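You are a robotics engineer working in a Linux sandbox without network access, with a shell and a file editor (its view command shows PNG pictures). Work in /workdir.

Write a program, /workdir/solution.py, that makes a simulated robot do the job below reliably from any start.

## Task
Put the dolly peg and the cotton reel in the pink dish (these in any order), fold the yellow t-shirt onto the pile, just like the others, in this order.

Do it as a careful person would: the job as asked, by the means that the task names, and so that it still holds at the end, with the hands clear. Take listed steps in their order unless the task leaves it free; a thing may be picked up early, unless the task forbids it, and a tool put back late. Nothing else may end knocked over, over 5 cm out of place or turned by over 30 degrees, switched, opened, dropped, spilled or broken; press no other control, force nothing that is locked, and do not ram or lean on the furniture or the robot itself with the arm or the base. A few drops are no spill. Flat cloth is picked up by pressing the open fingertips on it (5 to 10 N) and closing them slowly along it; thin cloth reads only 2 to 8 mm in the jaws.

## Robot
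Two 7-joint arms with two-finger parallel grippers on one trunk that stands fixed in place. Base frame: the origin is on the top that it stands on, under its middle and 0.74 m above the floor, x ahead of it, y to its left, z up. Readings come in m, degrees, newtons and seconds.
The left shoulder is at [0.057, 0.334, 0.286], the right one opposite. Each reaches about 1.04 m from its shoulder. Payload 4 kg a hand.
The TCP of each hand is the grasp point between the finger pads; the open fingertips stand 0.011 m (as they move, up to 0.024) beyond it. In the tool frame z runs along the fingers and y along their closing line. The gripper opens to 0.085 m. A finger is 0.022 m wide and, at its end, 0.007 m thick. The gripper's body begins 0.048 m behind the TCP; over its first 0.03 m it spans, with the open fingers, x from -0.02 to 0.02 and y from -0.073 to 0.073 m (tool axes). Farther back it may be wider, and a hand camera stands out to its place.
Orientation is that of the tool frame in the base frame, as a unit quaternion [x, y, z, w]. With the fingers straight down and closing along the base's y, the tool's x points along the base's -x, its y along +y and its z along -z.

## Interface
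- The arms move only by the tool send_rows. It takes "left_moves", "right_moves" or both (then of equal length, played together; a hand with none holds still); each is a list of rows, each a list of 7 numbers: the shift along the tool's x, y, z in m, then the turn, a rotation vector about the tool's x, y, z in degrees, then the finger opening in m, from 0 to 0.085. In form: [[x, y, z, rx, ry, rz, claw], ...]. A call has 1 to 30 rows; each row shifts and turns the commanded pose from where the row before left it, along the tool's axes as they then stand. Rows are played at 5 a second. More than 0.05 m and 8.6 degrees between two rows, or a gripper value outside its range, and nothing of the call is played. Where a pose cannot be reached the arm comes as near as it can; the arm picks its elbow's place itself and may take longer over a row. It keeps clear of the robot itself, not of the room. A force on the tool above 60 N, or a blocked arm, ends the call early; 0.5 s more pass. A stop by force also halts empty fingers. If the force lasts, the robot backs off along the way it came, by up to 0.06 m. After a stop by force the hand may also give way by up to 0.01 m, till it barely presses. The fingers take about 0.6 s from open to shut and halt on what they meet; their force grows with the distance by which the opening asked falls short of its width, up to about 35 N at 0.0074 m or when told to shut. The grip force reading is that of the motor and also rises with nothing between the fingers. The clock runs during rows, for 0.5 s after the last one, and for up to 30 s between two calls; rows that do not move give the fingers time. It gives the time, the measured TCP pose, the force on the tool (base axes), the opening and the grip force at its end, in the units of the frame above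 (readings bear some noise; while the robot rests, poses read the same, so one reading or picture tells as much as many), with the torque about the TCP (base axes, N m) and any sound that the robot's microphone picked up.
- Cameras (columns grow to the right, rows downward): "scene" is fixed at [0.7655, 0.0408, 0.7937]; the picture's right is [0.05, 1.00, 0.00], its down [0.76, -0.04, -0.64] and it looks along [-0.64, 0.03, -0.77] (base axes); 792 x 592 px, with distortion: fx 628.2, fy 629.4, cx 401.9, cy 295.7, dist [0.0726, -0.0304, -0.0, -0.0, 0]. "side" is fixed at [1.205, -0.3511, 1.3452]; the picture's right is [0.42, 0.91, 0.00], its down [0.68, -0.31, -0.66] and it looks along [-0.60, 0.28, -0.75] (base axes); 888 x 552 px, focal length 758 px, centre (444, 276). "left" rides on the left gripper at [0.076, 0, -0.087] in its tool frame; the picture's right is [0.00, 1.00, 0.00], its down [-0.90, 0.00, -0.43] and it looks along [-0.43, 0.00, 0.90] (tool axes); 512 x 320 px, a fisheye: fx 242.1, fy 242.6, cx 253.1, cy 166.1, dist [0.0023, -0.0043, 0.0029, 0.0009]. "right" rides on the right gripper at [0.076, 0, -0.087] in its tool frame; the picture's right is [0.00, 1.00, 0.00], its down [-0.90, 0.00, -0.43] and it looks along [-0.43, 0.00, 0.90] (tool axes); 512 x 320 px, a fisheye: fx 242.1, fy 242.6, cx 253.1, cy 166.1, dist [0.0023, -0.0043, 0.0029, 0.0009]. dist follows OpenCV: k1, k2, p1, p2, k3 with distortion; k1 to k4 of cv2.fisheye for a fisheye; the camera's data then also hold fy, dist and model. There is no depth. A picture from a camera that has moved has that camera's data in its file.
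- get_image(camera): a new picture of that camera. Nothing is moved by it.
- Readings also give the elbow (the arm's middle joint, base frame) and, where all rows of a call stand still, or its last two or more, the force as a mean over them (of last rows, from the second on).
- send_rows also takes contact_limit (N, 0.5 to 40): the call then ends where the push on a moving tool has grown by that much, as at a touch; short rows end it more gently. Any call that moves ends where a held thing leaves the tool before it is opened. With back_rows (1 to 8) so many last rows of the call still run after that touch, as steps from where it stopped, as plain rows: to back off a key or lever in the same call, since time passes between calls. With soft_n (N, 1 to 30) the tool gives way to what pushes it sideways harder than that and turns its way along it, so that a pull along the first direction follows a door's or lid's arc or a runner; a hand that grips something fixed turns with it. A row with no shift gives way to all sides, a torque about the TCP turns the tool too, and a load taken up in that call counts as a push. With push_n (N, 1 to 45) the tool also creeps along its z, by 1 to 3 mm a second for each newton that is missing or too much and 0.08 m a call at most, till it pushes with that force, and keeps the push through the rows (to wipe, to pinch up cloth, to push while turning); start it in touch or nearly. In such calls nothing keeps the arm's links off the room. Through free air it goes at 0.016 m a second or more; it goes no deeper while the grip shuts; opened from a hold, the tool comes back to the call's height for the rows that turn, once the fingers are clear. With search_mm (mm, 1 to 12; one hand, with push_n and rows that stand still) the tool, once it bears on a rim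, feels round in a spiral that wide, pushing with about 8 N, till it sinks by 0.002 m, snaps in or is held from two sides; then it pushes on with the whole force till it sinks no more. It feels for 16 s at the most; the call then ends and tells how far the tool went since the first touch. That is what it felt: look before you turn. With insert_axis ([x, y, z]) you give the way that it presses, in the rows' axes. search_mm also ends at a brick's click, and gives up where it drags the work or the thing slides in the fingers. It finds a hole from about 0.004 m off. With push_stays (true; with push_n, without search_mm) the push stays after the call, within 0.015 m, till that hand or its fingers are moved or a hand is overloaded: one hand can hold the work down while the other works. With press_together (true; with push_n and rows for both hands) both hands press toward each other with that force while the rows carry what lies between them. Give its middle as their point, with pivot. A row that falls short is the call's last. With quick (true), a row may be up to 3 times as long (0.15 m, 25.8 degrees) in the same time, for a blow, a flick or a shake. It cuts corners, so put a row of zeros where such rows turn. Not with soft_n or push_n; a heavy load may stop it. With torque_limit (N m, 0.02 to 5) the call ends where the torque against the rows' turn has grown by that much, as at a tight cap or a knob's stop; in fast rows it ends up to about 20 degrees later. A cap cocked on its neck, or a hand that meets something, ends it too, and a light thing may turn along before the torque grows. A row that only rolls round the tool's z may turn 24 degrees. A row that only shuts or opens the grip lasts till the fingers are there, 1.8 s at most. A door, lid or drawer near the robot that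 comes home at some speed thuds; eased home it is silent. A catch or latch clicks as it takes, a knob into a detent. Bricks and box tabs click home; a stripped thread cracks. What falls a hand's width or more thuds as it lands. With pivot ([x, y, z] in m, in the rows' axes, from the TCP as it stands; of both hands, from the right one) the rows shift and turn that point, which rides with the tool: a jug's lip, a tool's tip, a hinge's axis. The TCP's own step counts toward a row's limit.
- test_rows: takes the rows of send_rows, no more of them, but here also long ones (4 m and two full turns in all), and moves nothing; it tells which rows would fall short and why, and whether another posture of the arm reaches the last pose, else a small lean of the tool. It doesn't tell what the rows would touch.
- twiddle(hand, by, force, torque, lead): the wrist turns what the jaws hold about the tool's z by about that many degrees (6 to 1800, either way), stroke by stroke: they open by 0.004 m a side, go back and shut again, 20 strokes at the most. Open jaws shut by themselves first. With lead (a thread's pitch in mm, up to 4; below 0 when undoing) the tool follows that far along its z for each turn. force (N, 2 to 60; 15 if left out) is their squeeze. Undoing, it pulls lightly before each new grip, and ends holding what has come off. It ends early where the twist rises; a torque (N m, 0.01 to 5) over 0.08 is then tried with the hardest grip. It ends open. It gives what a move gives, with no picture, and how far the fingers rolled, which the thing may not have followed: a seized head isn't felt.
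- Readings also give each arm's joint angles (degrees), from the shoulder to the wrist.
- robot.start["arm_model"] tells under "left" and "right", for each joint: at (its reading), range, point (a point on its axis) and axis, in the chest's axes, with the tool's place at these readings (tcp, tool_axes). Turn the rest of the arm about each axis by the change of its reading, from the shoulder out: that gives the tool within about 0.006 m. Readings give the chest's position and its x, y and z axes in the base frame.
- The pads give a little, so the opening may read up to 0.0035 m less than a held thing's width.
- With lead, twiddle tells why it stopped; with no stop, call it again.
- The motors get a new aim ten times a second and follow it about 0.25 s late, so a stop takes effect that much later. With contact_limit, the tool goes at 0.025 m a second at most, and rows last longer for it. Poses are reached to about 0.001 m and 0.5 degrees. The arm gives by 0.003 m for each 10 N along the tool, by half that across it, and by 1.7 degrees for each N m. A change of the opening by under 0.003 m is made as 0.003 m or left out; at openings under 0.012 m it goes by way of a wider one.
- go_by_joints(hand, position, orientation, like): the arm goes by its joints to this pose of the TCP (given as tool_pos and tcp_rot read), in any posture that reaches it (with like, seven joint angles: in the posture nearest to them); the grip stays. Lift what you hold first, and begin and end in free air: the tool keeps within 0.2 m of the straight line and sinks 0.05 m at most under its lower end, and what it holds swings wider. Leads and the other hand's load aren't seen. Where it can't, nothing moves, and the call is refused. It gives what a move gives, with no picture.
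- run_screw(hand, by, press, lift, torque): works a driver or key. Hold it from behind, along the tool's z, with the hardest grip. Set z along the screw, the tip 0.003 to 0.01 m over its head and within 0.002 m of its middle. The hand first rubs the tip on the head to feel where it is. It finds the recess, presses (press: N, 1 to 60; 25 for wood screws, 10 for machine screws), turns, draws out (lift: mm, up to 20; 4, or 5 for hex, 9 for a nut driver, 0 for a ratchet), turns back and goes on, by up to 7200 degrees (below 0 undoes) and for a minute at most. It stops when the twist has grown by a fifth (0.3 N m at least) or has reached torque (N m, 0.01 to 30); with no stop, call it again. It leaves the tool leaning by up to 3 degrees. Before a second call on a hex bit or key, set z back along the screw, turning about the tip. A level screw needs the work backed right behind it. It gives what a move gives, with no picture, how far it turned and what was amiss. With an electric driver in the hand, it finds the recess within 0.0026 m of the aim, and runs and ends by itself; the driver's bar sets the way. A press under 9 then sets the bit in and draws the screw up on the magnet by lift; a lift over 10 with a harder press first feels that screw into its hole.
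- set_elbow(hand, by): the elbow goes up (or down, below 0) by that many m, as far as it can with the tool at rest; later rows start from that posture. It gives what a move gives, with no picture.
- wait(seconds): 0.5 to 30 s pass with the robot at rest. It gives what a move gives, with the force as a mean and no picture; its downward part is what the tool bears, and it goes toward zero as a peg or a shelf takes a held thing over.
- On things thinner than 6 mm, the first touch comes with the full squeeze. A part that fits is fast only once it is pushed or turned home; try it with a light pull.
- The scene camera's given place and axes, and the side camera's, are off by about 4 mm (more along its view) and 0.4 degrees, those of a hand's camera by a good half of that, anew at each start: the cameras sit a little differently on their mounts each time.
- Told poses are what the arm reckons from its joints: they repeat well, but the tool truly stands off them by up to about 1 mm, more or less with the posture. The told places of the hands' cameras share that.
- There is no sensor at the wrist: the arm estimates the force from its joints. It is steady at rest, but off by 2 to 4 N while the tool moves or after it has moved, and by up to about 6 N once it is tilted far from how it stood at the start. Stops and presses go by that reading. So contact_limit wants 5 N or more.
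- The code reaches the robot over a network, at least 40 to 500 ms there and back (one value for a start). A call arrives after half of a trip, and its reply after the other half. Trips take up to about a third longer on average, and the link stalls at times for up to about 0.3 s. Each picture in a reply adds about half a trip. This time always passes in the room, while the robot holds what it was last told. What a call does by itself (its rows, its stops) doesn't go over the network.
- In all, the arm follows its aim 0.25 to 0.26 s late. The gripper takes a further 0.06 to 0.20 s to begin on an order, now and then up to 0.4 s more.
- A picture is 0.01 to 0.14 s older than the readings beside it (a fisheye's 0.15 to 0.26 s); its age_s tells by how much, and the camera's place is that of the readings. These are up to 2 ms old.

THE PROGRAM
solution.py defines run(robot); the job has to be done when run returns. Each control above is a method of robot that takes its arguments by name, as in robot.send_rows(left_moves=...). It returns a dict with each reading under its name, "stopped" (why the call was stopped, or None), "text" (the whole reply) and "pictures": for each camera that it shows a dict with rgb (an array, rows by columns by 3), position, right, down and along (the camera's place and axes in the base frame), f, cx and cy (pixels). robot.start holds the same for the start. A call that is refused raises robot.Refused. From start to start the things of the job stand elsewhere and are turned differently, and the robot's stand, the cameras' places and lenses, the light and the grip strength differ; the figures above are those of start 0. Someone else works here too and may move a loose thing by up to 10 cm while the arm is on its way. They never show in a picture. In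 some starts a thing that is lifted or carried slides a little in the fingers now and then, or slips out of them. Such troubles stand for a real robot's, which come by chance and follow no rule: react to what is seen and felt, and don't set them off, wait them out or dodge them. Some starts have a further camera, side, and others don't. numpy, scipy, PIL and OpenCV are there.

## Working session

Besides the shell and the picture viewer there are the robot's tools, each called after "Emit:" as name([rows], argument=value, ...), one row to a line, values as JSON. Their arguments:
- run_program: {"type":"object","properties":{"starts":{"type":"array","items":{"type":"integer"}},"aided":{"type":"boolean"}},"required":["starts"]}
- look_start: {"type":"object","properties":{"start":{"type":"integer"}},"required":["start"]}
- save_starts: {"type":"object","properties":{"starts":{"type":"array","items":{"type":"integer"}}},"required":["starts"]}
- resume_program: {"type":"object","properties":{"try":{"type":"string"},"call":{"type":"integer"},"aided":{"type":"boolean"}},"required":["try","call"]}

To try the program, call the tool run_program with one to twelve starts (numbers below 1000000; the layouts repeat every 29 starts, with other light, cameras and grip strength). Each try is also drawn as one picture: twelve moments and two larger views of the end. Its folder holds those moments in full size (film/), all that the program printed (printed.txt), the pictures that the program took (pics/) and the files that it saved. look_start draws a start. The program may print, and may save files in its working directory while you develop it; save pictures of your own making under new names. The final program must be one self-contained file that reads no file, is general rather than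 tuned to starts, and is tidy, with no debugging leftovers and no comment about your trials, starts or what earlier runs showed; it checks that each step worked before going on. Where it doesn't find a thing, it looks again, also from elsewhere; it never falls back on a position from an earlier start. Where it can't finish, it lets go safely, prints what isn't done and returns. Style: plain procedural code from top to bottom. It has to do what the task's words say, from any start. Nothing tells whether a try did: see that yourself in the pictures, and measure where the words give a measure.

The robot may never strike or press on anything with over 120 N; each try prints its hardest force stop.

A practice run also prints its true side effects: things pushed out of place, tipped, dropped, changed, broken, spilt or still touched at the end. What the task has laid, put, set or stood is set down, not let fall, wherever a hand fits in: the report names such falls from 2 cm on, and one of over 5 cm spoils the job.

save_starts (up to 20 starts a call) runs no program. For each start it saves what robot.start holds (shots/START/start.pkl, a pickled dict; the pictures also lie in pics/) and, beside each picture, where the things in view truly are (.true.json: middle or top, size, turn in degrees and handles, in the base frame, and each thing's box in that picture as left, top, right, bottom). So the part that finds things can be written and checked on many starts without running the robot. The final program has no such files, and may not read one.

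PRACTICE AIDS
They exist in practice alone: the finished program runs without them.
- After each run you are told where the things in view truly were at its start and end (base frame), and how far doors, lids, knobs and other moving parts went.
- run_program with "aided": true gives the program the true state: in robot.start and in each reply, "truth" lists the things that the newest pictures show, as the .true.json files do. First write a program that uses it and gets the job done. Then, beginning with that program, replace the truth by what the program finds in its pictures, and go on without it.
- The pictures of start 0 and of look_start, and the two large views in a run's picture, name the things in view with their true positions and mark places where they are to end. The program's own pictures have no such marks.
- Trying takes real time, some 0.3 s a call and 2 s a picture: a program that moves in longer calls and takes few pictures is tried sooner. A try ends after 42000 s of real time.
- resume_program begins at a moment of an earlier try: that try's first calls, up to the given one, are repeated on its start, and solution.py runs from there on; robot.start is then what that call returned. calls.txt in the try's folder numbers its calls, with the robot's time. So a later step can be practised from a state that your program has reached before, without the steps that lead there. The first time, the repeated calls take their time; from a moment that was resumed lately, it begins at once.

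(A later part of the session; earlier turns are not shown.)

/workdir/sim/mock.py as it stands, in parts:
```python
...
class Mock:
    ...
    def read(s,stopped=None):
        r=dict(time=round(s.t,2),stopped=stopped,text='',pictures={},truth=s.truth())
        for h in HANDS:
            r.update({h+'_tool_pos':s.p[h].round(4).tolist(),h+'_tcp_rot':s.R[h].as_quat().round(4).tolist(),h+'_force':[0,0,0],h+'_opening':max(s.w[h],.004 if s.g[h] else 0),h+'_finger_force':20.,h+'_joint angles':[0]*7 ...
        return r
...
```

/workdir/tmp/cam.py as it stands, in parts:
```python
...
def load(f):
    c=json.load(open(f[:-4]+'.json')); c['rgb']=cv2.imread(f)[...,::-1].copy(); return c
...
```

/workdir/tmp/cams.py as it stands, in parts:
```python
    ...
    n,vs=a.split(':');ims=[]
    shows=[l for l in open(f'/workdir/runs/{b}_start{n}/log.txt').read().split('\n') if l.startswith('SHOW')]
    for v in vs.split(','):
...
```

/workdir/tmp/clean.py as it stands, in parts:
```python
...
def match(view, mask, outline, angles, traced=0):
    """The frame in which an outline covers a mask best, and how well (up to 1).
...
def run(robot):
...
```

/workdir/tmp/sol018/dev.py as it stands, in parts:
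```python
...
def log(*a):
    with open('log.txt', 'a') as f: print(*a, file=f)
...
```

View /workdir/tmp/o.png

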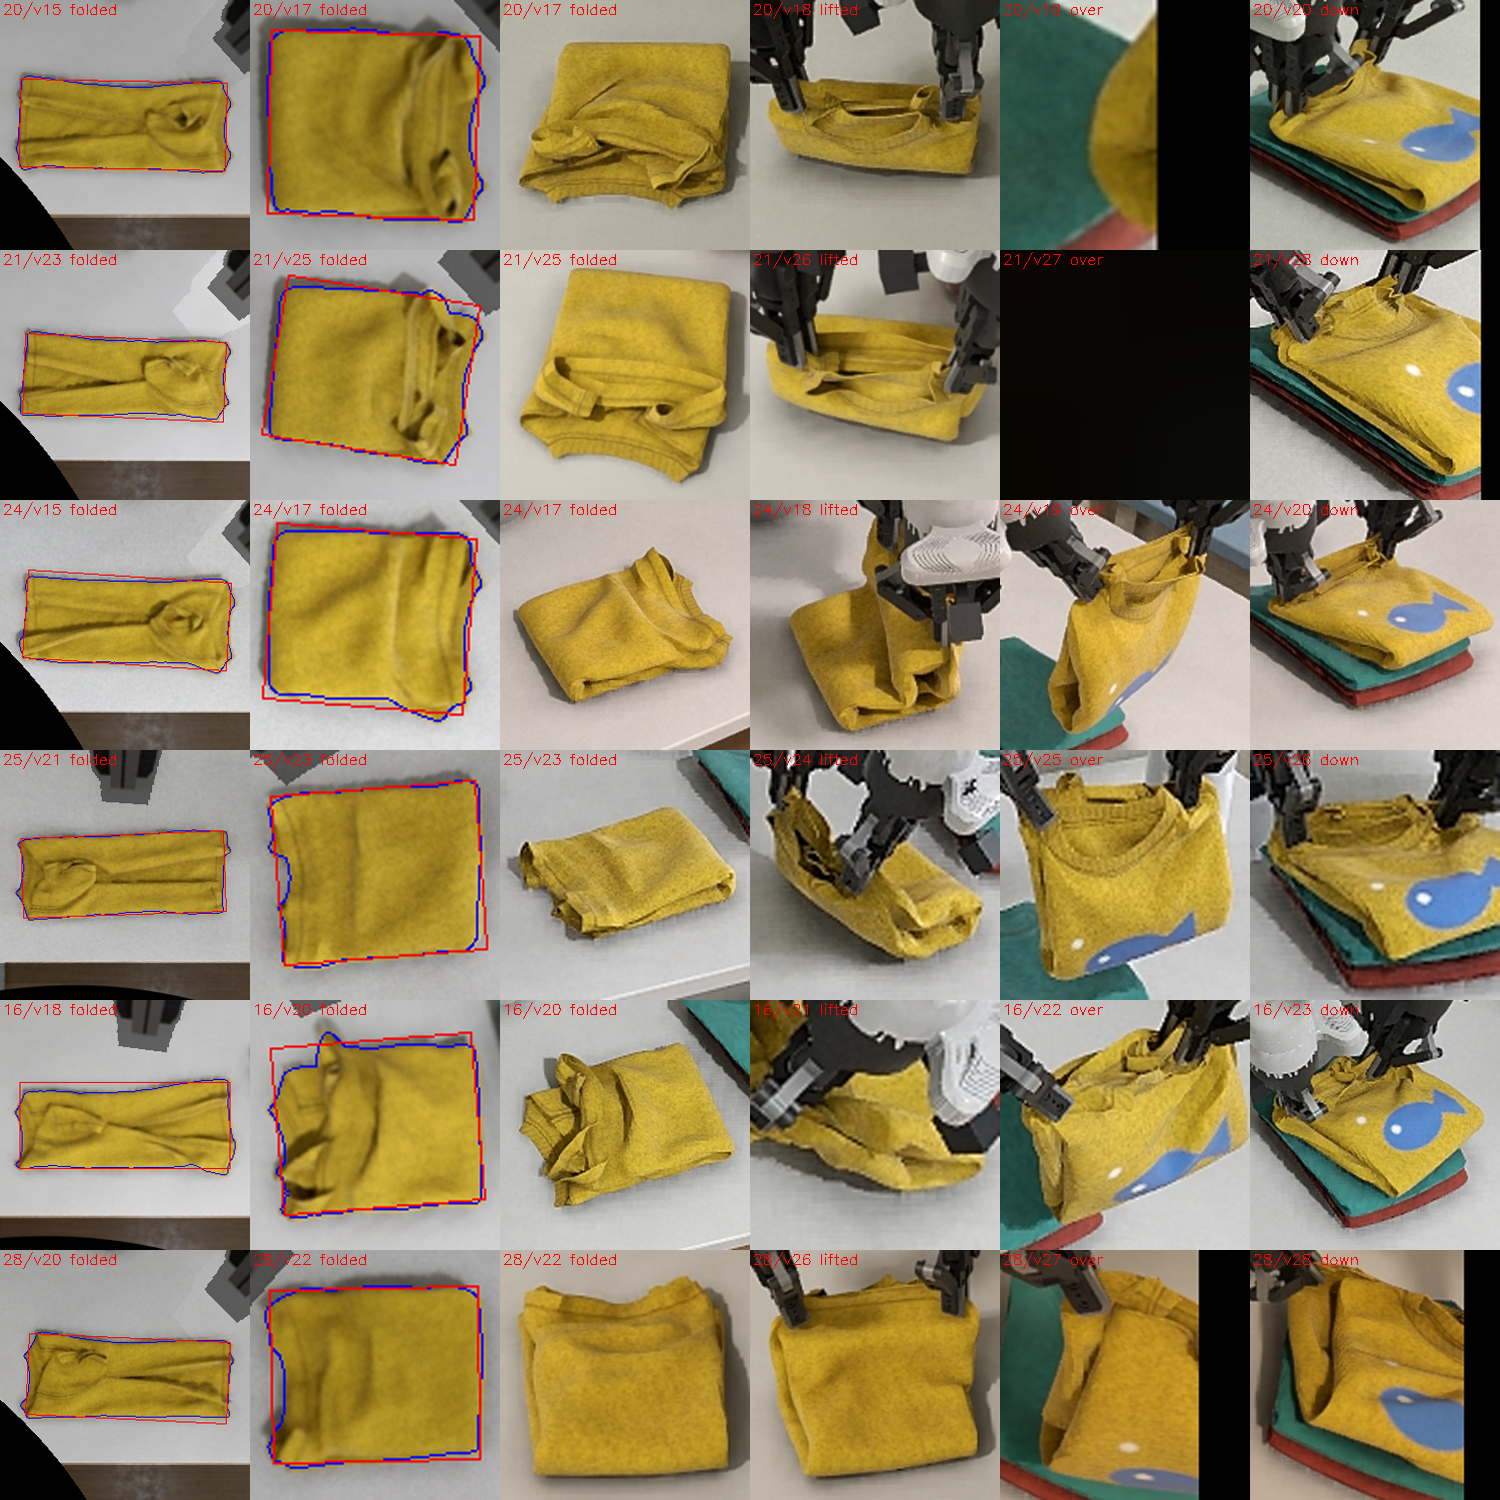

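```bash
cd /workdir/tmp; python xf.py 018_start{20,21,24,25,16,28,18,0,23} 2>&1 | cut -c1-230; cat pl.py; cat ld.py
```

```text
== 018_start20
spots [-0.068 -0.077  0.067 -0.071] 0.17614907776909944 0.19921616681642385
  take lean cross {'right': 0.45, 'left': 0.24}
  before: centre 0.004 neck -0.004
  lifted span 0.136 centre cross -0.002 along -0.036 z -0.048| neck -0.010 0.026 0.009| lean cross {'left': -0.1, 'right': 0.21} along {'left': -0.15, 'right': 0.04} hinge {'left': -0.36, 'right': -0.24}
  over   span 0.134 centre cross 0.002 along 0.003 z -0.080| neck -0.003 0.028 0.007| lean cross {'left': -0.03, 'right': 0.74} along {'left': -0.01, 'right': 0.2} hinge {'left': -0.37, 'right': 0.29}
  down   span 0.134 centre cross -0.004 along 0.068 z -0.008| neck -0.005 0.022 0.011| lean cross {'left': -0.15, 'right': 0.29} along {'left': -0.03, 'right': 0.0} hinge {'left': -0.48, 'right': -0.13}
  end    span 0.134 centre cross -0.003 along 0.066 z -0.009| neck -0.006 -0.022 -0.011| lean cross {'left': -0.15, 'right': 0.29} along {'left': -0.03, 'right': 0.0} hinge {'left': -0.48, 'right': -0.13}
END [ 0.011 -0.014 -0.003  0.007] -4.03751277923584
END [ 0.009 -0.014 -0.002  0.007] -2.880327224731449
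== 018_start21
spots [-0.065 -0.076  0.062 -0.082] 0.17056001619408961 0.2060679883385306
  take lean cross {'right': 0.39, 'left': 0.15}
  before: centre -0.007 neck 0.007
  lifted span 0.129 centre cross -0.012 along -0.039 z -0.050| neck 0.005 0.014 0.014| lean cross {'left': -0.26, 'right': 0.15} along {'left': -0.04, 'right': 0.11} hinge {'left': -0.45, 'right': -0.24}
  over   span 0.126 centre cross -0.003 along 0.004 z -0.087| neck 0.008 0.018 0.005| lean cross {'left': -0.05, 'right': 0.94} along {'left': 0.01, 'right': 0.67} hinge {'left': -0.32, 'right': 0.44}
  down   span 0.125 centre cross -0.008 along 0.078 z -0.005| neck 0.009 -0.011 0.005| lean cross {'left': -0.05, 'right': 0.56} along {'left': 0.01, 'right': 0.27} hinge {'left': -0.32, 'right': 0.18}
  end    span 0.125 centre cross -0.008 along 0.078 z -0.005| neck 0.011 -0.015 -0.008| lean cross {'left': -0.05, 'right': 0.56} along {'left': 0.01, 'right': 0.27} hinge {'left': -0.32, 'right': 0.18}
END [ 0.005 -0.014 -0.003  0.002] -2.981501579284665
== 018_start24
spots [-0.07  -0.077  0.068 -0.069] 0.17415541438106447 0.1984790985832488
  take lean cross {'right': 0.39, 'left': 0.18}
  before: centre 0.005 neck -0.005
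  lifted span 0.139 centre cross 0.005 along -0.029 z -0.044| neck -0.001 0.025 0.008| lean cross {'left': -0.15, 'right': 0.16} along {'left': -0.14, 'right': 0.07} hinge {'left': -0.35, 'right': -0.22}
  over   span 0.137 centre cross 0.010 along -0.003 z -0.073| neck 0.002 0.028 0.005| lean cross {'left': -0.04, 'right': 0.71} along {'left': 0.03, 'right': 0.09} hinge {'left': -0.31, 'right': 0.34}
  down   span 0.138 centre cross 0.010 along 0.065 z -0.003| neck -0.001 0.022 0.013| lean cross {'left': -0.03, 'right': 0.39} along {'left': -0.07, 'right': -0.2} hinge {'left': -0.3, 'right': 0.04}
  end    span 0.138 centre cross 0.010 along 0.061 z -0.005| neck -0.009 -0.029 -0.011| lean cross {'left': -0.03, 'right': 0.39} along {'left': -0.07, 'right': -0.2} hinge {'left': -0.3, 'right': 0.04}
END [ 0.02  -0.012 -0.012  0.002] 5.804862022399905
END [ 0.015 -0.012 -0.009  0.001] 5.959917068481446
END [ 0.016 -0.013 -0.01   0.002] 6.323037147521975
END [ 0.017 -0.012 -0.012  0.002] 5.80487060546875
== 018_start25
spots [-0.064 -0.078  0.066 -0.075] 0.1690831483937919 0.20528680958302392
  take lean cross {'right': -0.27, 'left': -0.42}
  before: centre 0.003 neck -0.027
  lifted span 0.127 centre cross 0.009 along -0.040 z -0.047| neck -0.016 0.016 0.007| lean cross {'left': -0.38, 'right': 0.01} along {'left': 0.13, 'right': 0.11} hinge {'left': 0.08, 'right': 0.39}
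  over   span 0.126 centre cross 0.028 along -0.001 z -0.072| neck -0.013 0.005 0.013| lean cross {'left': -0.02, 'right': 0.6} along {'left': -0.02, 'right': 0.25} hinge {'left': 0.39, 'right': 0.87}
  down   span 0.132 centre cross 0.023 along 0.070 z -0.004| neck -0.014 0.010 0.009| lean cross {'left': -0.2, 'right': 0.23} along {'left': -0.38, 'right': -0.05} hinge {'left': 0.22, 'right': 0.65}
  end    span 0.132 centre cross 0.024 along 0.065 z -0.007| neck -0.010 -0.011 -0.010| lean cross {'left': -0.2, 'right': 0.23} along {'left': -0.38, 'right': -0.05} hinge {'left': 0.22, 'right': 0.65}
END [ 0.021 -0.003 -0.003  0.003] 9.263677597045895
END [ 0.021 -0.002 -0.003  0.001] 9.135499000549313
END [ 0.02  -0.003 -0.004  0.001] 9.014020442962648
END [ 0.021 -0.002 -0.003  0.001] 9.01402425765991
== 018_start16
spots [-0.048 -0.071  0.065 -0.074] 0.17019335369005625 0.2022410162864646
  take lean cross {'right': -0.22, 'left': -0.52}
  before: centre -0.001 neck 0.020
  lifted span 0.110 centre cross 0.018 along -0.051 z -0.036| neck 0.022 0.025 -0.017| lean cross {'left': -0.28, 'right': -0.11} along {'left': 0.29, 'right': -0.67} hinge {'left': 0.39, 'right': 0.13}
  over   span 0.110 centre cross 0.035 along -0.002 z -0.061| neck 0.025 0.010 0.007| lean cross {'left': -0.01, 'right': 0.71} along {'left': -0.06, 'right': 0.38} hinge {'left': 0.64, 'right': 0.79}
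  down   span 0.112 centre cross 0.030 along 0.053 z -0.007| neck 0.024 0.011 0.013| lean cross {'left': -0.24, 'right': 0.33} along {'left': -0.12, 'right': -0.15} hinge {'left': 0.44, 'right': 0.57}
  end    span 0.112 centre cross 0.033 along 0.050 z -0.008| neck 0.029 -0.045 -0.004| lean cross {'left': -0.24, 'right': 0.33} along {'left': -0.12, 'right': -0.15} hinge {'left': 0.44, 'right': 0.57}
END [ 0.028  0.    -0.006 -0.004] 11.565027236938478
END [ 0.024  0.001 -0.007 -0.004] 9.443958282470703
END [ 0.02   0.001 -0.006 -0.004] 11.565027236938478
END [ 0.02   0.001 -0.006 -0.004] 9.443941116333008
== 018_start28
spots [-0.061 -0.077  0.065 -0.077] 0.16583549764534203 0.1996223783649222
  take lean cross {'right': 0.37, 'left': -0.08}
  before: centre -0.002 neck 0.010
  lifted span 0.125 centre cross 0.002 along -0.035 z -0.054| neck 0.038 0.058 -0.039| lean cross {'left': -0.19, 'right': 0.25} along {'left': -0.04, 'right': 0.13} hinge {'left': -0.14, 'right': -0.15}
  down   span 0.126 centre cross 0.000 along -0.070 z -0.009| neck 0.026 0.027 -0.022| lean cross {'left': -0.29, 'right': 0.07} along {'left': 0.08, 'right': 0.02} hinge {'left': -0.24, 'right': -0.32}
spots [-0.072 -0.08   0.074 -0.076] 0.18199898302555084 0.1960003674030304
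  take lean cross {'right': -0.32, 'left': -0.24}
  before: centre 0.002 neck 0.027
  lifted span 0.146 centre cross 0.005 along -0.038 z -0.047| neck 0.040 0.034 -0.008| lean cross {'left': -0.24, 'right': -0.0} along {'left': -0.05, 'right': -0.06} hinge {'left': -0.03, 'right': 0.48}
  over   span 0.146 centre cross 0.014 along -0.007 z -0.073| neck 0.039 0.030 0.001| lean cross {'left': -0.0, 'right': 0.74} along {'left': 0.02, 'right': 0.03} hinge {'left': 0.14, 'right': 0.98}
  down   span 0.145 centre cross 0.019 along 0.070 z -0.002| neck 0.057 0.023 0.022| lean cross {'left': -0.01, 'right': 0.6} along {'left': 0.02, 'right': -0.42} hinge {'left': 0.13, 'right': 0.96}
  end    span 0.145 centre cross 0.016 along 0.071 z -0.005| neck 0.051 0.001 0.019| lean cross {'left': -0.01, 'right': 0.6} along {'left': 0.02, 'right': -0.42} hinge {'left': 0.13, 'right': 0.96}
END [ 0.005 -0.011  0.009  0.004] 9.143959045410124
== 018_start18
spots [-0.075 -0.058  0.075 -0.068] 0.18599969148635864 0.18600037693977356
  take lean cross {'right': -0.39, 'left': -0.21}
  before: centre -0.005 neck 0.009
  lifted span 0.151 centre cross -0.001 along -0.027 z -0.042| neck 0.014 0.029 0.017| lean cross {'left': -0.1, 'right': 0.11} along {'left': -0.05, 'right': -0.11} hinge {'left': 0.08, 'right': 0.58}
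  over   span 0.149 centre cross 0.007 along -0.004 z -0.062| neck 0.015 0.037 0.013| lean cross {'left': 0.06, 'right': 0.56} along {'left': 0.03, 'right': -0.24} hinge {'left': 0.2, 'right': 0.95}
  down   span 0.148 centre cross 0.004 along 0.051 z -0.004| neck 0.019 0.032 0.015| lean cross {'left': 0.04, 'right': 0.39} along {'left': -0.01, 'right': -0.8} hinge {'left': 0.18, 'right': 0.87}
  end    span 0.148 centre cross 0.003 along 0.040 z -0.006| neck 0.035 -0.026 0.011| lean cross {'left': 0.04, 'right': 0.39} along {'left': -0.01, 'right': -0.8} hinge {'left': 0.18, 'right': 0.87}
END [ 0.005  0.013 -0.    -0.025] -4.607524871826168
END [ 0.004  0.01   0.    -0.022] -4.701408386230462
== 018_start0
spots [-0.079 -0.077  0.075 -0.077] 0.19711038670954673 0.2114250952389045
  take lean cross {'right': 0.39, 'left': 0.22}
  before: centre 0.000 neck -0.012
  lifted span 0.154 centre cross 0.005 along -0.030 z -0.047| neck -0.010 0.031 0.008| lean cross {'left': -0.01, 'right': 0.22} along {'left': -0.06, 'right': 0.01} hinge {'left': -0.25, 'right': -0.16}
  over   span 0.153 centre cross 0.009 along -0.003 z -0.080| neck -0.004 0.031 0.010| lean cross {'left': -0.01, 'right': 0.71} along {'left': 0.03, 'right': 0.02} hinge {'left': -0.28, 'right': 0.35}
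  down   span 0.153 centre cross 0.011 along 0.068 z -0.002| neck -0.004 0.020 0.020| lean cross {'left': 0.04, 'right': 0.55} along {'left': -0.08, 'right': -0.18} hinge {'left': -0.24, 'right': 0.2}
  end    span 0.153 centre cross 0.011 along 0.067 z -0.003| neck -0.014 -0.029 0.003| lean cross {'left': 0.04, 'right': 0.55} along {'left': -0.08, 'right': -0.18} hinge {'left': -0.24, 'right': 0.2}
END [ 0.033 -0.011 -0.005  0.001] 3.790612697601334
END [ 0.033 -0.011 -0.005  0.001] 1.5000000000000084
END [ 0.031 -0.011 -0.005  0.001] 3.4749339818954494
END [ 0.031 -0.011 -0.005  0.001] 3.409154415130614
== 018_start23
spots [-0.075 -0.068  0.077 -0.07 ] 0.18600037693977356 0.2020004391670227
  take lean cross {'right': 0.39, 'left': 0.21}
  before: centre 0.005 neck 0.004
  lifted span 0.152 centre cross -0.003 along -0.029 z -0.054| neck -0.027 0.071 -0.034| lean cross {'left': -0.02, 'right': 0.15} along {'left': -0.18, 'right': 0.12} hinge {'left': -0.26, 'right': -0.24}
  down   span 0.152 centre cross -0.002 along -0.065 z -0.010| neck -0.017 0.046 -0.022| lean cross {'left': -0.03, 'right': 0.27} along {'left': -0.01, 'right': 0.02} hinge {'left': -0.27, 'right': -0.12}
spots [-0.079 -0.082  0.083 -0.068] 0.19999964535236356 0.20800042152404785
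  take lean cross {'right': 0.62, 'left': 0.32}
  before: centre 0.009 neck -0.015
  lifted span 0.160 centre cross -0.004 along -0.039 z -0.042| neck -0.024 0.035 -0.001| lean cross {'left': -0.13, 'right': 0.32} along {'left': -0.16, 'right': 0.29} hinge {'left': -0.46, 'right': -0.39}
  over   span 0.163 centre cross 0.001 along -0.012 z -0.084| neck -0.018 0.015 0.003| lean cross {'left': 0.09, 'right': 0.52} along {'left': -0.1, 'right': -0.96} hinge {'left': -0.32, 'right': -0.2}
  down   span 0.160 centre cross -0.001 along 0.061 z 0.003| neck -0.019 0.001 0.023| lean cross {'left': -0.13, 'right': 0.49} along {'left': -0.37, 'right': -0.66} hinge {'left': -0.52, 'right': -0.22}
  end    span 0.160 centre cross -0.002 along 0.058 z 0.001| neck -0.039 -0.042 -0.015| lean cross {'left': -0.13, 'right': 0.49} along {'left': -0.37, 'right': -0.66} hinge {'left': -0.52, 'right': -0.22}
END [ 0.02   0.001  0.012 -0.015] 3.741458892822243
END [ 0.018  0.     0.013 -0.015] 3.106964111328131
END [ 0.019  0.001  0.012 -0.015] 3.6758880615234286
END [ 0.018  0.     0.013 -0.015] 3.741474151611289
from ld import *
now['table']=(np.array([-9,-9.]),np.array([9,9.]))
def pic(f):
    j=json.load(open(f[:-4]+'.json'));j['rgb']=cv2.imread(f)[...,::-1].copy();j['hidden']=np.zeros(j['rgb'].shape[:2],'u1');return j
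if __name__=='__main__':
  ims=[]
  for r,n,c,a in(('018_start20','066_left',(.29,.472),102),('018_start23',None,(.197,.537),57),('018_start16',None,(.243,-.019),103)):
    d='/workdir/runs/'+r
    if n is None:
        L=[l for l in open(d+'/log.txt') if 'take_picture' in l or 'show/' in l];k=[i for i,l in enumerate(L) if 'find_pile' in l][0]
        n=os.path.basename(sorted(f for f in glob.glob(d+'/pics/*.png') if '000_' not in f)[k])[:-4]
    p=pic(f'{d}/pics/{n}.png');print(n,{k:v for k,v in p.items() if k in('position','f')})
    v=G['from_above'](p,np.array(c),.17,.0315,.0007);im=v['rgb'][...,::-1].copy();fr=(np.array(c),np.radians(a-90))
    for s,col in(((.189,.229),(0,0,255)),((.176,.217),(0,255,255))):
        cv2.polylines(im,[((G['place'](fr,G['rectangle'](s))-v['xy'][0,0])/v['cell'])[:,::-1].astype('i4')],True,col,1)
    ims.append(im[:480,:480])
  cv2.imwrite('o.png',np.hstack(ims))
import json,glob,cv2,numpy as np,os,sys
G={};exec(compile(open('/workdir/tmp/clean.py').read(),'/workdir/tmp/clean.py','exec'),G);now=G['now']
G['log']=lambda *a:None;G['show']=lambda *a,**k:None;G['robot0']=lambda:None
src=open('/workdir/sol/dev.py').read();exec([l for l in src.split('\n') if l.startswith('V = ')][0],G)
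np.set_printoptions(precision=3,suppress=True,linewidth=200)
def states(d):
    """(call number, state, picture-loader) for the hand pictures of a run"""
    out=[]
    pics=sorted(glob.glob(d+'/pics/*.png'))
    for f in sorted(glob.glob(d+'/state_*.json')):
        out.append((int(f[-8:-5]),json.load(open(f))))
    return out,pics
```

```bash
cd /workdir/runs; python - <<'E'
import json,glob,re
for k in (20,21,24,25,16,28,18,0,23):
    L=open(f'018_start{k}/log.txt').read().split('\n')
    n=0
    for l in L:
        m=re.match(r'(\d+) t=',l)
        if m:n=int(m[1])
        if l.startswith('SHOW end'):break
    T=json.load(open(f'018_start{k}/state_%03d.json'%n))['truth']
    print(k,l[:28])
    for t in T:
        if 'shirt' in t['name'] or 'pile' in t['name']: print('   ',{a:b for a,b in t.items() if a not in('box',)})
E
cat 018_start20/printed.txt | head -30
```

```text
20 SHOW end 0.180 0.205 0.97 {'
    {'name': 'yellow t-shirt', 'centre': [0.314, 0.485, 0.055], 'corners': [[0.19, 0.555, 0.056], [0.22, 0.392, 0.055], [0.418, 0.417, 0.058], [0.391, 0.581, 0.057]], 'top_z': 0.082, 'own_corners': [[0.216, 0.428, 0.046], [0.193, 0.502, 0.052], [0.286, 0.446, 0.057], [0.296, 0.51, 0.053]], 'lies_open': 0.26, 'neck': [0.229, 0.462, 0.053]}
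    {'name': 'folded teal t-shirt', 'centre': [0.29, 0.472, 0.031], 'size': [0.189, 0.229, 0.021], 'yaw': 102.0, 'tilt': 0, 'foot_top_z': [0.021, 0.042]}
    {'name': 'folded red t-shirt', 'centre': [0.288, 0.474, 0.01], 'size': [0.189, 0.229, 0.021], 'yaw': 99.0, 'tilt': 0, 'foot_top_z': [-0.002, 0.022]}
21 SHOW end 0.172 0.206 0.93 {'
    {'name': 'yellow t-shirt', 'centre': [0.326, 0.606, 0.055], 'corners': [[0.193, 0.663, 0.06], [0.235, 0.502, 0.055], [0.437, 0.549, 0.048], [0.396, 0.707, 0.045]], 'top_z': 0.08, 'own_corners': [[0.225, 0.535, 0.054], [0.2, 0.621, 0.052], [0.352, 0.56, 0.063], [0.305, 0.614, 0.049]], 'lies_open': 0.25, 'neck': [0.232, 0.595, 0.052]}
    {'name': 'folded teal t-shirt', 'centre': [0.302, 0.599, 0.031], 'size': [0.189, 0.229, 0.021], 'yaw': 110.0, 'tilt': 0, 'foot_top_z': [0.021, 0.042]}
    {'name': 'folded red t-shirt', 'centre': [0.3, 0.605, 0.01], 'size': [0.189, 0.229, 0.021], 'yaw': 107.0, 'tilt': 0, 'foot_top_z': [-0.002, 0.022]}
24 SHOW end 0.178 0.197 0.97 {'
    {'name': 'yellow t-shirt', 'centre': [0.245, 0.505, 0.054], 'corners': [[0.115, 0.574, 0.047], [0.148, 0.408, 0.047], [0.346, 0.441, 0.069], [0.319, 0.606, 0.034]], 'top_z': 0.08, 'own_corners': [[0.151, 0.436, 0.058], [0.133, 0.522, 0.053], [0.221, 0.458, 0.064], [0.223, 0.505, 0.046]], 'lies_open': 0.26, 'neck': [0.157, 0.478, 0.048]}
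    {'name': 'folded teal t-shirt', 'centre': [0.227, 0.483, 0.031], 'size': [0.189, 0.229, 0.021], 'yaw': 93.0, 'tilt': 0, 'foot_top_z': [0.021, 0.042]}
    {'name': 'folded red t-shirt', 'centre': [0.228, 0.49, 0.01], 'size': [0.189, 0.229, 0.021], 'yaw': 90.0, 'tilt': 0, 'foot_top_z': [-0.002, 0.022]}
25 SHOW end 0.175 0.209 0.99 {'
    {'name': 'yellow t-shirt', 'centre': [0.222, 0.079, 0.056], 'corners': [[0.091, 0.123, 0.052], [0.096, -0.016, 0.054], [0.315, 0.0, 0.043], [0.294, 0.168, 0.062]], 'top_z': 0.08, 'own_corners': [[0.101, 0.046, 0.059], [0.115, 0.089, 0.059], [0.2, 0.048, 0.046], [0.229, 0.136, 0.063]], 'lies_open': 0.26, 'neck': [0.143, 0.051, 0.053]}
    {'name': 'folded teal t-shirt', 'centre': [0.198, 0.066, 0.031], 'size': [0.189, 0.229, 0.021], 'yaw': 85.0, 'tilt': 0, 'foot_top_z': [0.021, 0.042]}
    {'name': 'folded red t-shirt', 'centre': [0.2, 0.079, 0.01], 'size': [0.189, 0.229, 0.021], 'yaw': 83.0, 'tilt': 0, 'foot_top_z': [-0.002, 0.022]}
16 SHOW end 0.183 0.204 0.95 {'
    {'name': 'yellow t-shirt', 'centre': [0.244, 0.006, 0.055], 'corners': [[0.117, 0.043, 0.042], [0.198, -0.123, 0.055], [0.364, -0.021, 0.06], [0.285, 0.121, 0.049]], 'top_z': 0.082, 'own_corners': [[0.191, -0.098, 0.058], [0.129, -0.008, 0.055], [0.221, -0.018, 0.047], [0.2, 0.047, 0.059]], 'lies_open': 0.26, 'neck': [0.154, -0.023, 0.059]}
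    {'name': 'folded teal t-shirt', 'centre': [0.243, -0.019, 0.031], 'size': [0.189, 0.229, 0.021], 'yaw': 103.0, 'tilt': 0, 'foot_top_z': [0.021, 0.042]}
    {'name': 'folded red t-shirt', 'centre': [0.241, -0.017, 0.01], 'size': [0.189, 0.229, 0.021], 'yaw': 101.0, 'tilt': 0, 'foot_top_z': [-0.002, 0.022]}
28 SHOW end 0.181 0.210 0.93 {'
    {'name': 'yellow t-shirt', 'centre': [0.232, 0.624, 0.058], 'corners': [[0.098, 0.546, 0.055], [0.305, 0.532, 0.051], [0.326, 0.687, 0.052], [0.129, 0.689, 0.05]], 'top_z': 0.086, 'own_corners': [[0.113, 0.608, 0.06], [0.165, 0.664, 0.059], [0.205, 0.602, 0.047], [0.226, 0.681, 0.061]], 'lies_open': 0.25, 'neck': [0.174, 0.677, 0.082]}
    {'name': 'folded teal t-shirt', 'centre': [0.207, 0.622, 0.031], 'size': [0.189, 0.229, 0.021], 'yaw': 76.0, 'tilt': 0, 'foot_top_z': [0.021, 0.042]}
    {'name': 'folded red t-shirt', 'centre': [0.211, 0.632, 0.01], 'size': [0.189, 0.229, 0.021], 'yaw': 73.0, 'tilt': 0, 'foot_top_z': [-0.002, 0.022]}
18 SHOW end 0.180 0.197 0.92 {'
    {'name': 'yellow t-shirt', 'centre': [0.137, 0.602, 0.058], 'corners': [[-0.003, 0.593, 0.041], [0.164, 0.488, 0.056], [0.25, 0.635, 0.05], [0.093, 0.718, 0.047]], 'top_z': 0.085, 'own_corners': [[0.051, 0.641, 0.051], [0.087, 0.709, 0.05], [0.104, 0.581, 0.057], [0.126, 0.648, 0.055]], 'lies_open': 0.24, 'neck': [0.092, 0.66, 0.075]}
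    {'name': 'folded teal t-shirt', 'centre': [0.135, 0.602, 0.031], 'size': [0.189, 0.229, 0.021], 'yaw': 64.0, 'tilt': 0, 'foot_top_z': [0.021, 0.042]}
    {'name': 'folded red t-shirt', 'centre': [0.141, 0.604, 0.01], 'size': [0.189, 0.229, 0.021], 'yaw': 61.0, 'tilt': 0, 'foot_top_z': [-0.002, 0.022]}
0 SHOW end 0.201 0.202 0.90 {'
    {'name': 'yellow t-shirt', 'centre': [0.286, 0.558, 0.055], 'corners': [[0.198, 0.667, 0.045], [0.178, 0.481, 0.055], [0.381, 0.479, 0.047], [0.378, 0.647, 0.054]], 'top_z': 0.08, 'own_corners': [[0.19, 0.511, 0.046], [0.202, 0.594, 0.05], [0.233, 0.509, 0.055], [0.282, 0.567, 0.056]], 'lies_open': 0.27, 'neck': [0.189, 0.535, 0.061]}
    {'name': 'folded teal t-shirt', 'centre': [0.263, 0.537, 0.031], 'size': [0.189, 0.229, 0.021], 'yaw': 88.0, 'tilt': 0, 'foot_top_z': [0.021, 0.042]}
    {'name': 'folded red t-shirt', 'centre': [0.264, 0.548, 0.01], 'size': [0.189, 0.229, 0.021], 'yaw': 85.0, 'tilt': 0, 'foot_top_z': [-0.002, 0.022]}
23 SHOW end 0.205 0.199 0.89 {'
    {'name': 'yellow t-shirt', 'centre': [0.218, 0.547, 0.06], 'corners': [[0.087, 0.491, 0.057], [0.23, 0.445, 0.053], [0.331, 0.576, 0.059], [0.184, 0.683, 0.03]], 'top_z': 0.093, 'own_corners': [[0.23, 0.498, 0.079], [0.143, 0.643, 0.051], [0.209, 0.516, 0.076], [0.209, 0.506, 0.053]], 'lies_open': 0.26, 'neck': [0.113, 0.567, 0.044]}
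    {'name': 'folded teal t-shirt', 'centre': [0.197, 0.537, 0.031], 'size': [0.189, 0.229, 0.021], 'yaw': 57.0, 'tilt': 0, 'foot_top_z': [0.021, 0.042]}
    {'name': 'folded red t-shirt', 'centre': [0.205, 0.539, 0.01], 'size': [0.189, 0.229, 0.021], 'yaw': 55.0, 'tilt': 0, 'foot_top_z': [-0.002, 0.022]}
Done.
```

```bash
cd /workdir/tmp; cat cams.py; cat > hf.py <<'E'
import sys,subprocess,json,re,numpy as np,ast
np.set_printoptions(precision=2,suppress=True)
b=sys.argv[1];args=[]
for n in sys.argv[3].split(','):
    d=f'/workdir/runs/{b}_start{n}';L=open(d+'/log.txt').read().split('\n')
    shows=[];k=0
    for l in L:
        m=re.match(r'(\d+) t=',l)
        if m:k=int(m[1])
        if l.startswith('SHOW'):shows.append((l.split()[1:5],k,l))
    for i,(s,k,l) in enumerate(shows[:-2]):
        if s[0]=='folded' and float(s[2])>.35 and shows[i+1][0][0]=='down':
            args.append(f'{n}:{i+1},{i+2},{i+3}')
            P=json.load(open(d+'/state_%03d.json'%shows[i+1][1]));T=ast.literal_eval(shows[i+2][2][shows[i+2][2].index('{'):])
            print(n,{h:np.array(p) for h,p in P['poses'].items()},P['open'],T['own_corners'][:2],T['neck']);break
subprocess.run(['python','cams.py',b,sys.argv[2],*args],stdout=subprocess.DEVNULL)
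E
python hf.py 018 250 20,21,16,24,25,28,18,0,23,27
```

```text
import cv2,glob,re,numpy as np,sys,ast
# cams.py batch start:v1,v2,... ... : camera crops + truth
b=sys.argv[1];rows=[];S=int(sys.argv[2]);W=max(len(a.split(',')) for a in sys.argv[3:])
for a in sys.argv[3:]:
    n,vs=a.split(':');ims=[]
    shows=[l for l in open(f'/workdir/runs/{b}_start{n}/log.txt').read().split('\n') if l.startswith('SHOW')]
    for v in vs.split(','):
        top=v.endswith('t');v=int(v.rstrip('t'));l=shows[v-1];t=l.split()[1];T=ast.literal_eval(l[l.index('{'):])
        print(n,v,l[5:l.index('{')],T['own_corners'],T['neck'])
        im=cv2.imread(f'/workdir/runs/{b}_start{n}/v{v:02d}_{t}_{"top" if top else "cam"}.png')
        if im is None: ims.append(np.zeros((S,S,3),'u1'));continue
        hsv=cv2.cvtColor(im,cv2.COLOR_BGR2HSV);m=(hsv[...,0]>19)&(hsv[...,0]<35)&(hsv[...,1]>160)
        k,l_,s,c=cv2.connectedComponentsWithStats(m.astype('u1'));j=1+s[1:,4].argmax();x,y,w,h=s[j,:4];r=int(max(w,h)*.6);cx,cy=x+w//2,y+h//2
        P=cv2.copyMakeBorder(im,400,400,400,400,0);c=P[cy+400-r:cy+400+r,cx+400-r:cx+400+r];c=cv2.resize(c,(S,S),interpolation=cv2.INTER_CUBIC);cv2.putText(c,f'{n}/v{v} {t}',(2,14),0,.5,(0,0,255),1);ims.append(c)
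    while len(ims)<W: ims.append(ims[0]*0)
    rows.append(np.hstack(ims))
cv2.imwrite('o.png',np.vstack(rows))
20 {'left': array([ 0.24,  0.11,  0.02, -3.16, -0.01, -0.02]), 'right': array([ 0.38,  0.1 ,  0.02, -0.02, -0.14, -0.  ])} {'left': 0.0044, 'right': 0.0035} [[0.366, 0.103, 0.041], [0.278, 0.15, 0.007]] [0.324, 0.151, 0.002]
21 {'left': array([ 0.25,  0.11,  0.02, -3.19,  0.02, -0.  ]), 'right': array([ 0.39,  0.1 ,  0.02, -0.05, -0.16,  0.05])} {'left': 0.0044, 'right': 0.0032} [[0.36, 0.113, 0.033], [0.29, 0.127, 0.039]] [0.329, 0.158, 0.002]
16 {'left': array([ 0.25, -0.29,  0.02, -0.06,  0.15, -0.22]), 'right': array([ 0.39, -0.29,  0.02, -0.  , -0.23,  0.1 ])} {'left': 0.0037, 'right': 0.0037} [[0.275, -0.283, 0.053], [0.375, -0.34, 0.008]] [0.349, -0.339, 0.002]
24 {'left': array([ 0.25,  0.11,  0.02, -3.21,  0.  , -0.02]), 'right': array([ 0.38,  0.09,  0.02, -0.06, -0.14,  0.11])} {'left': 0.0036, 'right': 0.0049} [[0.375, 0.142, 0.008], [0.287, 0.128, 0.023]] [0.329, 0.145, 0.002]
25 {'left': array([ 0.24, -0.24,  0.02,  0.04,  0.17, -0.13]), 'right': array([ 0.38, -0.23,  0.02,  0.04, -0.22,  0.1 ])} {'left': 0.0044, 'right': 0.0036} [[0.28, -0.301, 0.002], [0.34, -0.289, 0.005]] [0.286, -0.279, 0.002]
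28 {'left': array([ 0.38, -0.1 ,  0.02, -0.05, -0.07,  0.01]), 'right': array([ 0.24, -0.1 ,  0.02,  3.15,  0.02,  0.03])} {'left': 0.004, 'right': 0.0043} [[0.286, -0.142, 0.005], [0.35, -0.111, 0.017]] [0.326, -0.129, 0.002]
18 {'left': array([ 0.38, -0.1 ,  0.02, -0.  , -0.32,  0.  ]), 'right': array([ 0.25, -0.1 ,  0.02,  0.06,  0.11, -0.04])} {'left': 0.0053, 'right': 0.0059} [[0.299, -0.121, 0.01], [0.389, -0.113, 0.034]] [0.317, -0.142, 0.002]
0 {'left': array([ 0.24,  0.1 ,  0.02, -3.19, -0.  , -0.  ]), 'right': array([ 0.38,  0.1 ,  0.02, -0.06, -0.16,  0.11])} {'left': 0.0029, 'right': 0.0032} [[0.372, 0.114, 0.029], [0.275, 0.121, 0.012]] [0.333, 0.151, 0.002]
23 {'left': array([ 0.24,  0.1 ,  0.02, -0.  ,  0.33,  0.16]), 'right': array([ 0.38,  0.1 ,  0.02,  0.  , -0.06, -0.05])} {'left': 0.0032, 'right': 0.0046} [[0.351, 0.14, 0.006], [0.273, 0.129, 0.032]] [0.319, 0.15, 0.002]
27 {'left': array([ 0.39, -0.1 ,  0.02,  0.02, -0.05,  0.  ]), 'right': array([ 0.25, -0.1 ,  0.02,  3.17,  0.02,  0.02])} {'left': 0.0064, 'right': 0.0041} [[0.273, -0.116, 0.038], [0.362, -0.152, 0.009]] [0.337, -0.136, 0.002]
```

View /workdir/tmp/o.png

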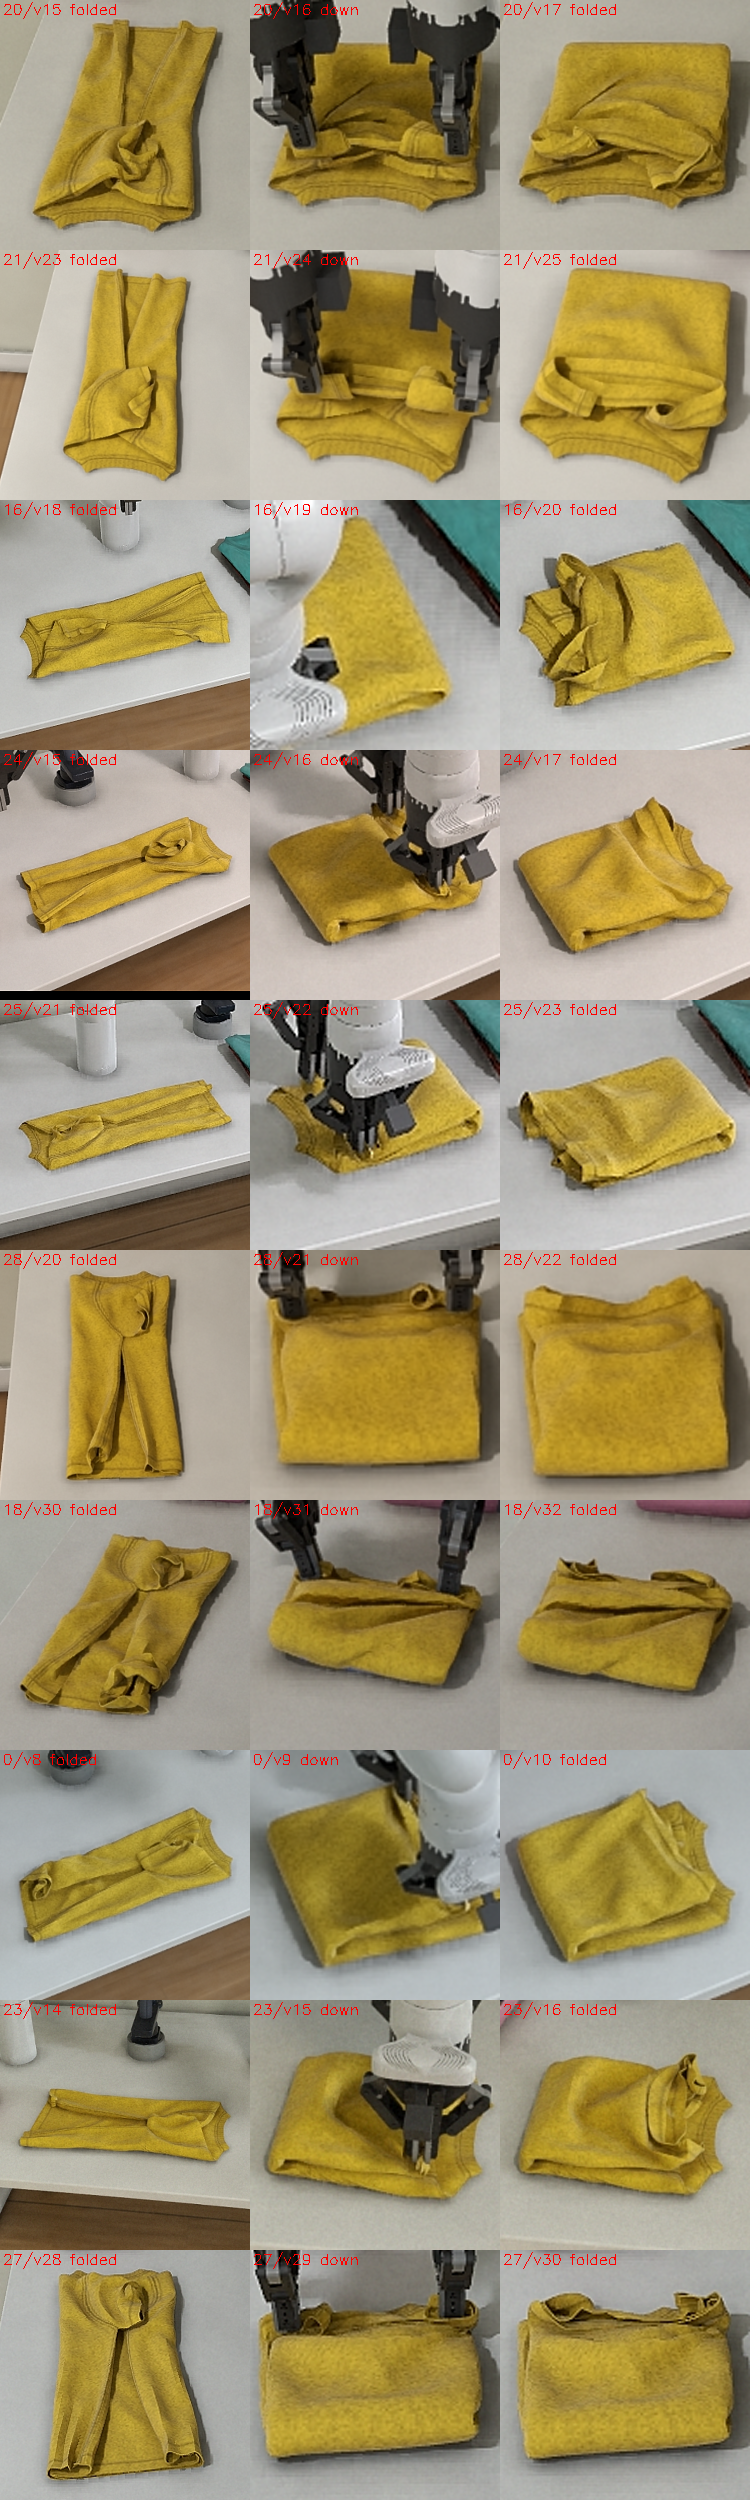

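```bash
cd /workdir/tmp; ls -d sol0*; for d in sol0*; do echo "== $d"; cat $d/variants.py 2>/dev/null | cut -c1-400; grep "^V = " $d/dev.py | cut -c1-500; done; ls /workdir/runs | cut -c1-3 | sort | uniq -c; for b in 012 013 014 015 016 017; do f=$(ls -d /workdir/runs/${b}_* | head -1); echo $f; grep -A9 "^def let_go" $f/solution.py | head -12;  done
```

```text
sol012
sol013
sol014
sol015
sol018
== sol012
V.update(limit=8800, edge=(0.032, 0.035), whole=0.8)
V.update({0: dict(), 1: dict(extra=0.015, hemover=0), 2: dict(deep=0.03, open=0.07), 3: dict(extra=0.015), 5: dict(deep=0.03, open=0.07), 6: dict(extra=0.015, deep=0.03, open=0.07),
          7: dict(hemover=0), 9: dict(extra=0.015), 10: dict(hemover=0), 12: dict(deep=0.03, open=0.07), 13: dict(extra=0.015, deep=0.03, open=0.07), 22: dict()}.get(START % 29, {}))
V = dict(notch=0.02, extra=0.0, gather=(0.032, 0.02), gather2=(0.02, 0.016), tilt=0.0, shift=0.07, hemover=1, hemin=0.024, short=0.06, deep=0.018, longer=-0.01, endin=0.012, endz=0.02, open=0.05, rounds=7, fit=1.1, whole=0.83, edge=(0.02, 0.03))
== sol013
V.update(limit=11500)
if START in (1, 4, 11): V.update(short=0.04, grips=(0.033, 0.028, 0.04), tilt=0.14)
if START in (5, 7): V.update(short=0.035, grips=(0.026, 0.033, 0.04), open=0.06, tilt=0.21)
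if START in (2, 6, 13, 4, 7, 22): V.update(sweep3=0.0)
V = dict(aside=0.15, notch=0.02, long=0.44, sleeve=0.215, hem=(0.125, 0.41), gather2=(0.02, 0.016), whole=0.8, edge=(0.022, 0.035), wide=0.215, sweep1=0.025, sweep2=0.02, sweep3=0.035, hemin=0.018, hemspan=0.068, short=0.055, grips=(0.047, 0.038, 0.03), sidein=0.027, open=0.055, tilt=0.09, back=0.0, endz=0.02, off=0.03)
== sol014
V.update(limit=10500)
if START in (1, 4, 11, 22): V.update(short=0.04)
if START in (5, 7): V.update(grips=((0.025, 0.02, 8, 0.16), (0.027, 0.02, 27, 0.18), (0.022, 0.017, 35, 0.22)))
if START in (3, 13): V.update(grips=((0.022, 0.018, 42, 0.18), (0.027, 0.02, 27, 0.18), (0.025, 0.02, 8, 0.16)))
if START in (2, 6, 13, 4, 7, 22): V.update(sweep3=0.0)
if START in (0, 2, 5, 11, 13, 22): V.update(hemin=0.017, hemspan=0.069)
V = dict(aside=0.15, notch=0.02, tee=0.86, sleeve=0.215, hem=(0.125, 0.41), gather2=(0.02, 0.016), whole=0.8, edge=(0.022, 0.035), wide=0.215, sweep1=0.025, sweep2=0.02, sweep3=0.035, hemin=0.012, hemspan=0.074, short=0.052, grips=((0.027, 0.02, 27, 0.18), (0.022, 0.017, 35, 0.22), (0.024, 0.02, 10, 0.12)), open=0.062, left=0.15, back=0.0, endz=0.02, off=0.03)
== sol015
V.update(limit=10500, pinches=[((1, .75, .5, 0), 8), ((1, 0), 8), ((1, .5, 0), 5.5), ((1, .75, .5, .25, 0), 8)])
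if START in (12, 17, 26, 13, 15, 10): V.update(shoulder=(0.171, 0.065))
if START in (9, 17, 8): V.update(tilt=0.0)
if START in (14, 26, 0, 15, 10): V.update(tilt=0.8)
if START in (12, 14, 17, 0, 4, 10): V.update(sweep3=0.045)
else: V.update(sweep3=0.03)
V = dict(aside=0.15, notch=0.02, tee=0.83, sleeve=(0.204, 0.085), shoulder=None, hem=(0.115, 0.41), far=(0.211, 0.118), whole=0.84, wide=0.215, sweep1=0.025, sweep2=0.02, sweep3=0.035, tilt=0.5, hemin=0.017, hemspan=0.069, short=0.045, grips=((0.027, 0.02, 27, 0.18), (0.022, 0.017, 35, 0.22), (0.024, 0.02, 10, 0.12)), open=0.062, left=0.15, back=0.0, endz=0.02, off=0.025, pinches=[((1, .75, .5, 0), 8)])
== sol018
V.update(limit=17000, push=0.010)
_k = [16, 18, 20, 21, 23, 24, 25, 27, 28, 10, 11, 0].index(START) if START in (16, 18, 20, 21, 23, 24, 25, 27, 28, 10, 11, 0) else 0
V.update(sweep3=(0.05, 0.065, 0.04)[_k % 3], endz=(0.02, 0.016)[_k // 3 % 2], exp=(('spread', 'brush'), ('brush', 'spread'))[_k % 2])
V = dict(aside=0.15, notch=0.02, tee=0.86, sleeve=(0.204, 0.085), swing=True, push=0.016, hem=(0.115, 0.41), far=(0.211, 0.118), whole=0.84, wide=0.215, sweep1=0.025, sweep2=0.02, sweep3=0.05, hemin=0.017, hemspan=0.069, short=0.045, grips=((0.027, 0.02, 27, 0.18), (0.022, 0.017, 35, 0.22), (0.024, 0.02, 10, 0.12)), open=0.062, left=0.15, back=-0.005, endz=0.02, off=0.025, exp=())
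      1 003
      1 004
     12 005
     10 006
      1 007
      1 008
     12 009
      9 010
     12 011
     12 012
     12 013
     12 014
     12 015
      1 016
      1 017
     12 018
/workdir/runs/012_start0
def let_go(robot, hands):
    """Open the fingers where they are and draw them back."""
    set_grip(robot, {hand: [0.03] for hand in hands})
    clear = {hand: backed(now[hand], now[hand][2] + 0.04) for hand in hands}
    move(robot, {hand: [(pose, None), (raised(pose, 0.07), None)] for hand, pose in clear.items()})


def carry(robot, ways, pace=0.045):
    """Take held cloth along ways of bare targets; true if it is still held at their ends."""
    held = [hand for hand in ways if holding([hand])]
/workdir/runs/013_start0
def let_go(robot, hands, sweep=(0, 0)):
    """Open the fingers where they are, brush them along by a sweep and draw them back."""
    set_grip(robot, {hand: [0.03] for hand in hands})
    swept = {hand: now[hand] + [*sweep, 0, 0, 0, 0] for hand in hands}
    clear = {hand: backed(pose, pose[2] + 0.04) for hand, pose in swept.items()}
    move(robot, {hand: [(swept[hand], None), (clear[hand], None), (raised(clear[hand], 0.07), None)] for hand in hands})


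def carry(robot, ways, pace=0.045):
    """Take held cloth along ways of bare targets; true if it is still held at their ends."""
/workdir/runs/014_start0
def let_go(robot, hands, sweep=(0, 0)):
    """Open the fingers where they are, brush them along by a sweep and draw them back."""
    set_grip(robot, {hand: [0.03] for hand in hands})
    swept = {hand: now[hand] + [*sweep, 0, 0, 0, 0] for hand in hands}
    clear = {hand: backed(pose, pose[2] + 0.04) for hand, pose in swept.items()}
    move(robot, {hand: [(swept[hand], None), (clear[hand], None), (raised(clear[hand], 0.07), None)] for hand in hands})


def carry(robot, ways, pace=0.045):
    """Take held cloth along ways of bare targets; true if it is still held at their ends."""
/workdir/runs/015_start0
def let_go(robot, hands, sweep=(0, 0)):
    """Open the fingers where they are, brush them along by a sweep and draw them back."""
    set_grip(robot, {hand: [0.03] for hand in hands})
    swept = {hand: now[hand] + [*sweep, 0, 0, 0, 0] for hand in hands}
    clear = {hand: backed(pose, pose[2] + 0.04) for hand, pose in swept.items()}
    move(robot, {hand: [(swept[hand], None), (clear[hand], None), (raised(clear[hand], 0.07), None)] for hand in hands})


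def carry(robot, ways, pace=0.045):
    """Take held cloth along ways of bare targets; true if it is still held at their ends."""
/workdir/runs/016_start0
def let_go(robot, hands, sweep=(0, 0)):
    """Open the fingers where they are, brush them along by a sweep and draw them back."""
    set_grip(robot, {hand: [0.03] for hand in hands})
    swept = {hand: now[hand] + [*sweep, 0, 0, 0, 0] for hand in hands}
    clear = {hand: backed(pose, pose[2] + 0.04) for hand, pose in swept.items()}
    move(robot, {hand: [(swept[hand], None), (clear[hand], None), (raised(clear[hand], 0.07), None)] for hand in hands})


def carry(robot, ways, pace=0.045):
    """Take held cloth along ways of bare targets; true if it is still held at their ends."""
/workdir/runs/017_start1
def let_go(robot, hands, sweep=(0, 0)):
    """Open the fingers where they are, brush them along by a sweep and draw them back."""
    set_grip(robot, {hand: [0.03] for hand in hands})
    swept = {hand: now[hand] + [*sweep, 0, 0, 0, 0] for hand in hands}
    clear = {hand: backed(pose, pose[2] + 0.04) for hand, pose in swept.items()}
    move(robot, {hand: [(swept[hand], None), (clear[hand], None), (raised(clear[hand], 0.07), None)] for hand in hands})


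def carry(robot, ways, pace=0.045):
    """Take held cloth along ways of bare targets; true if it is still held at their ends."""
```

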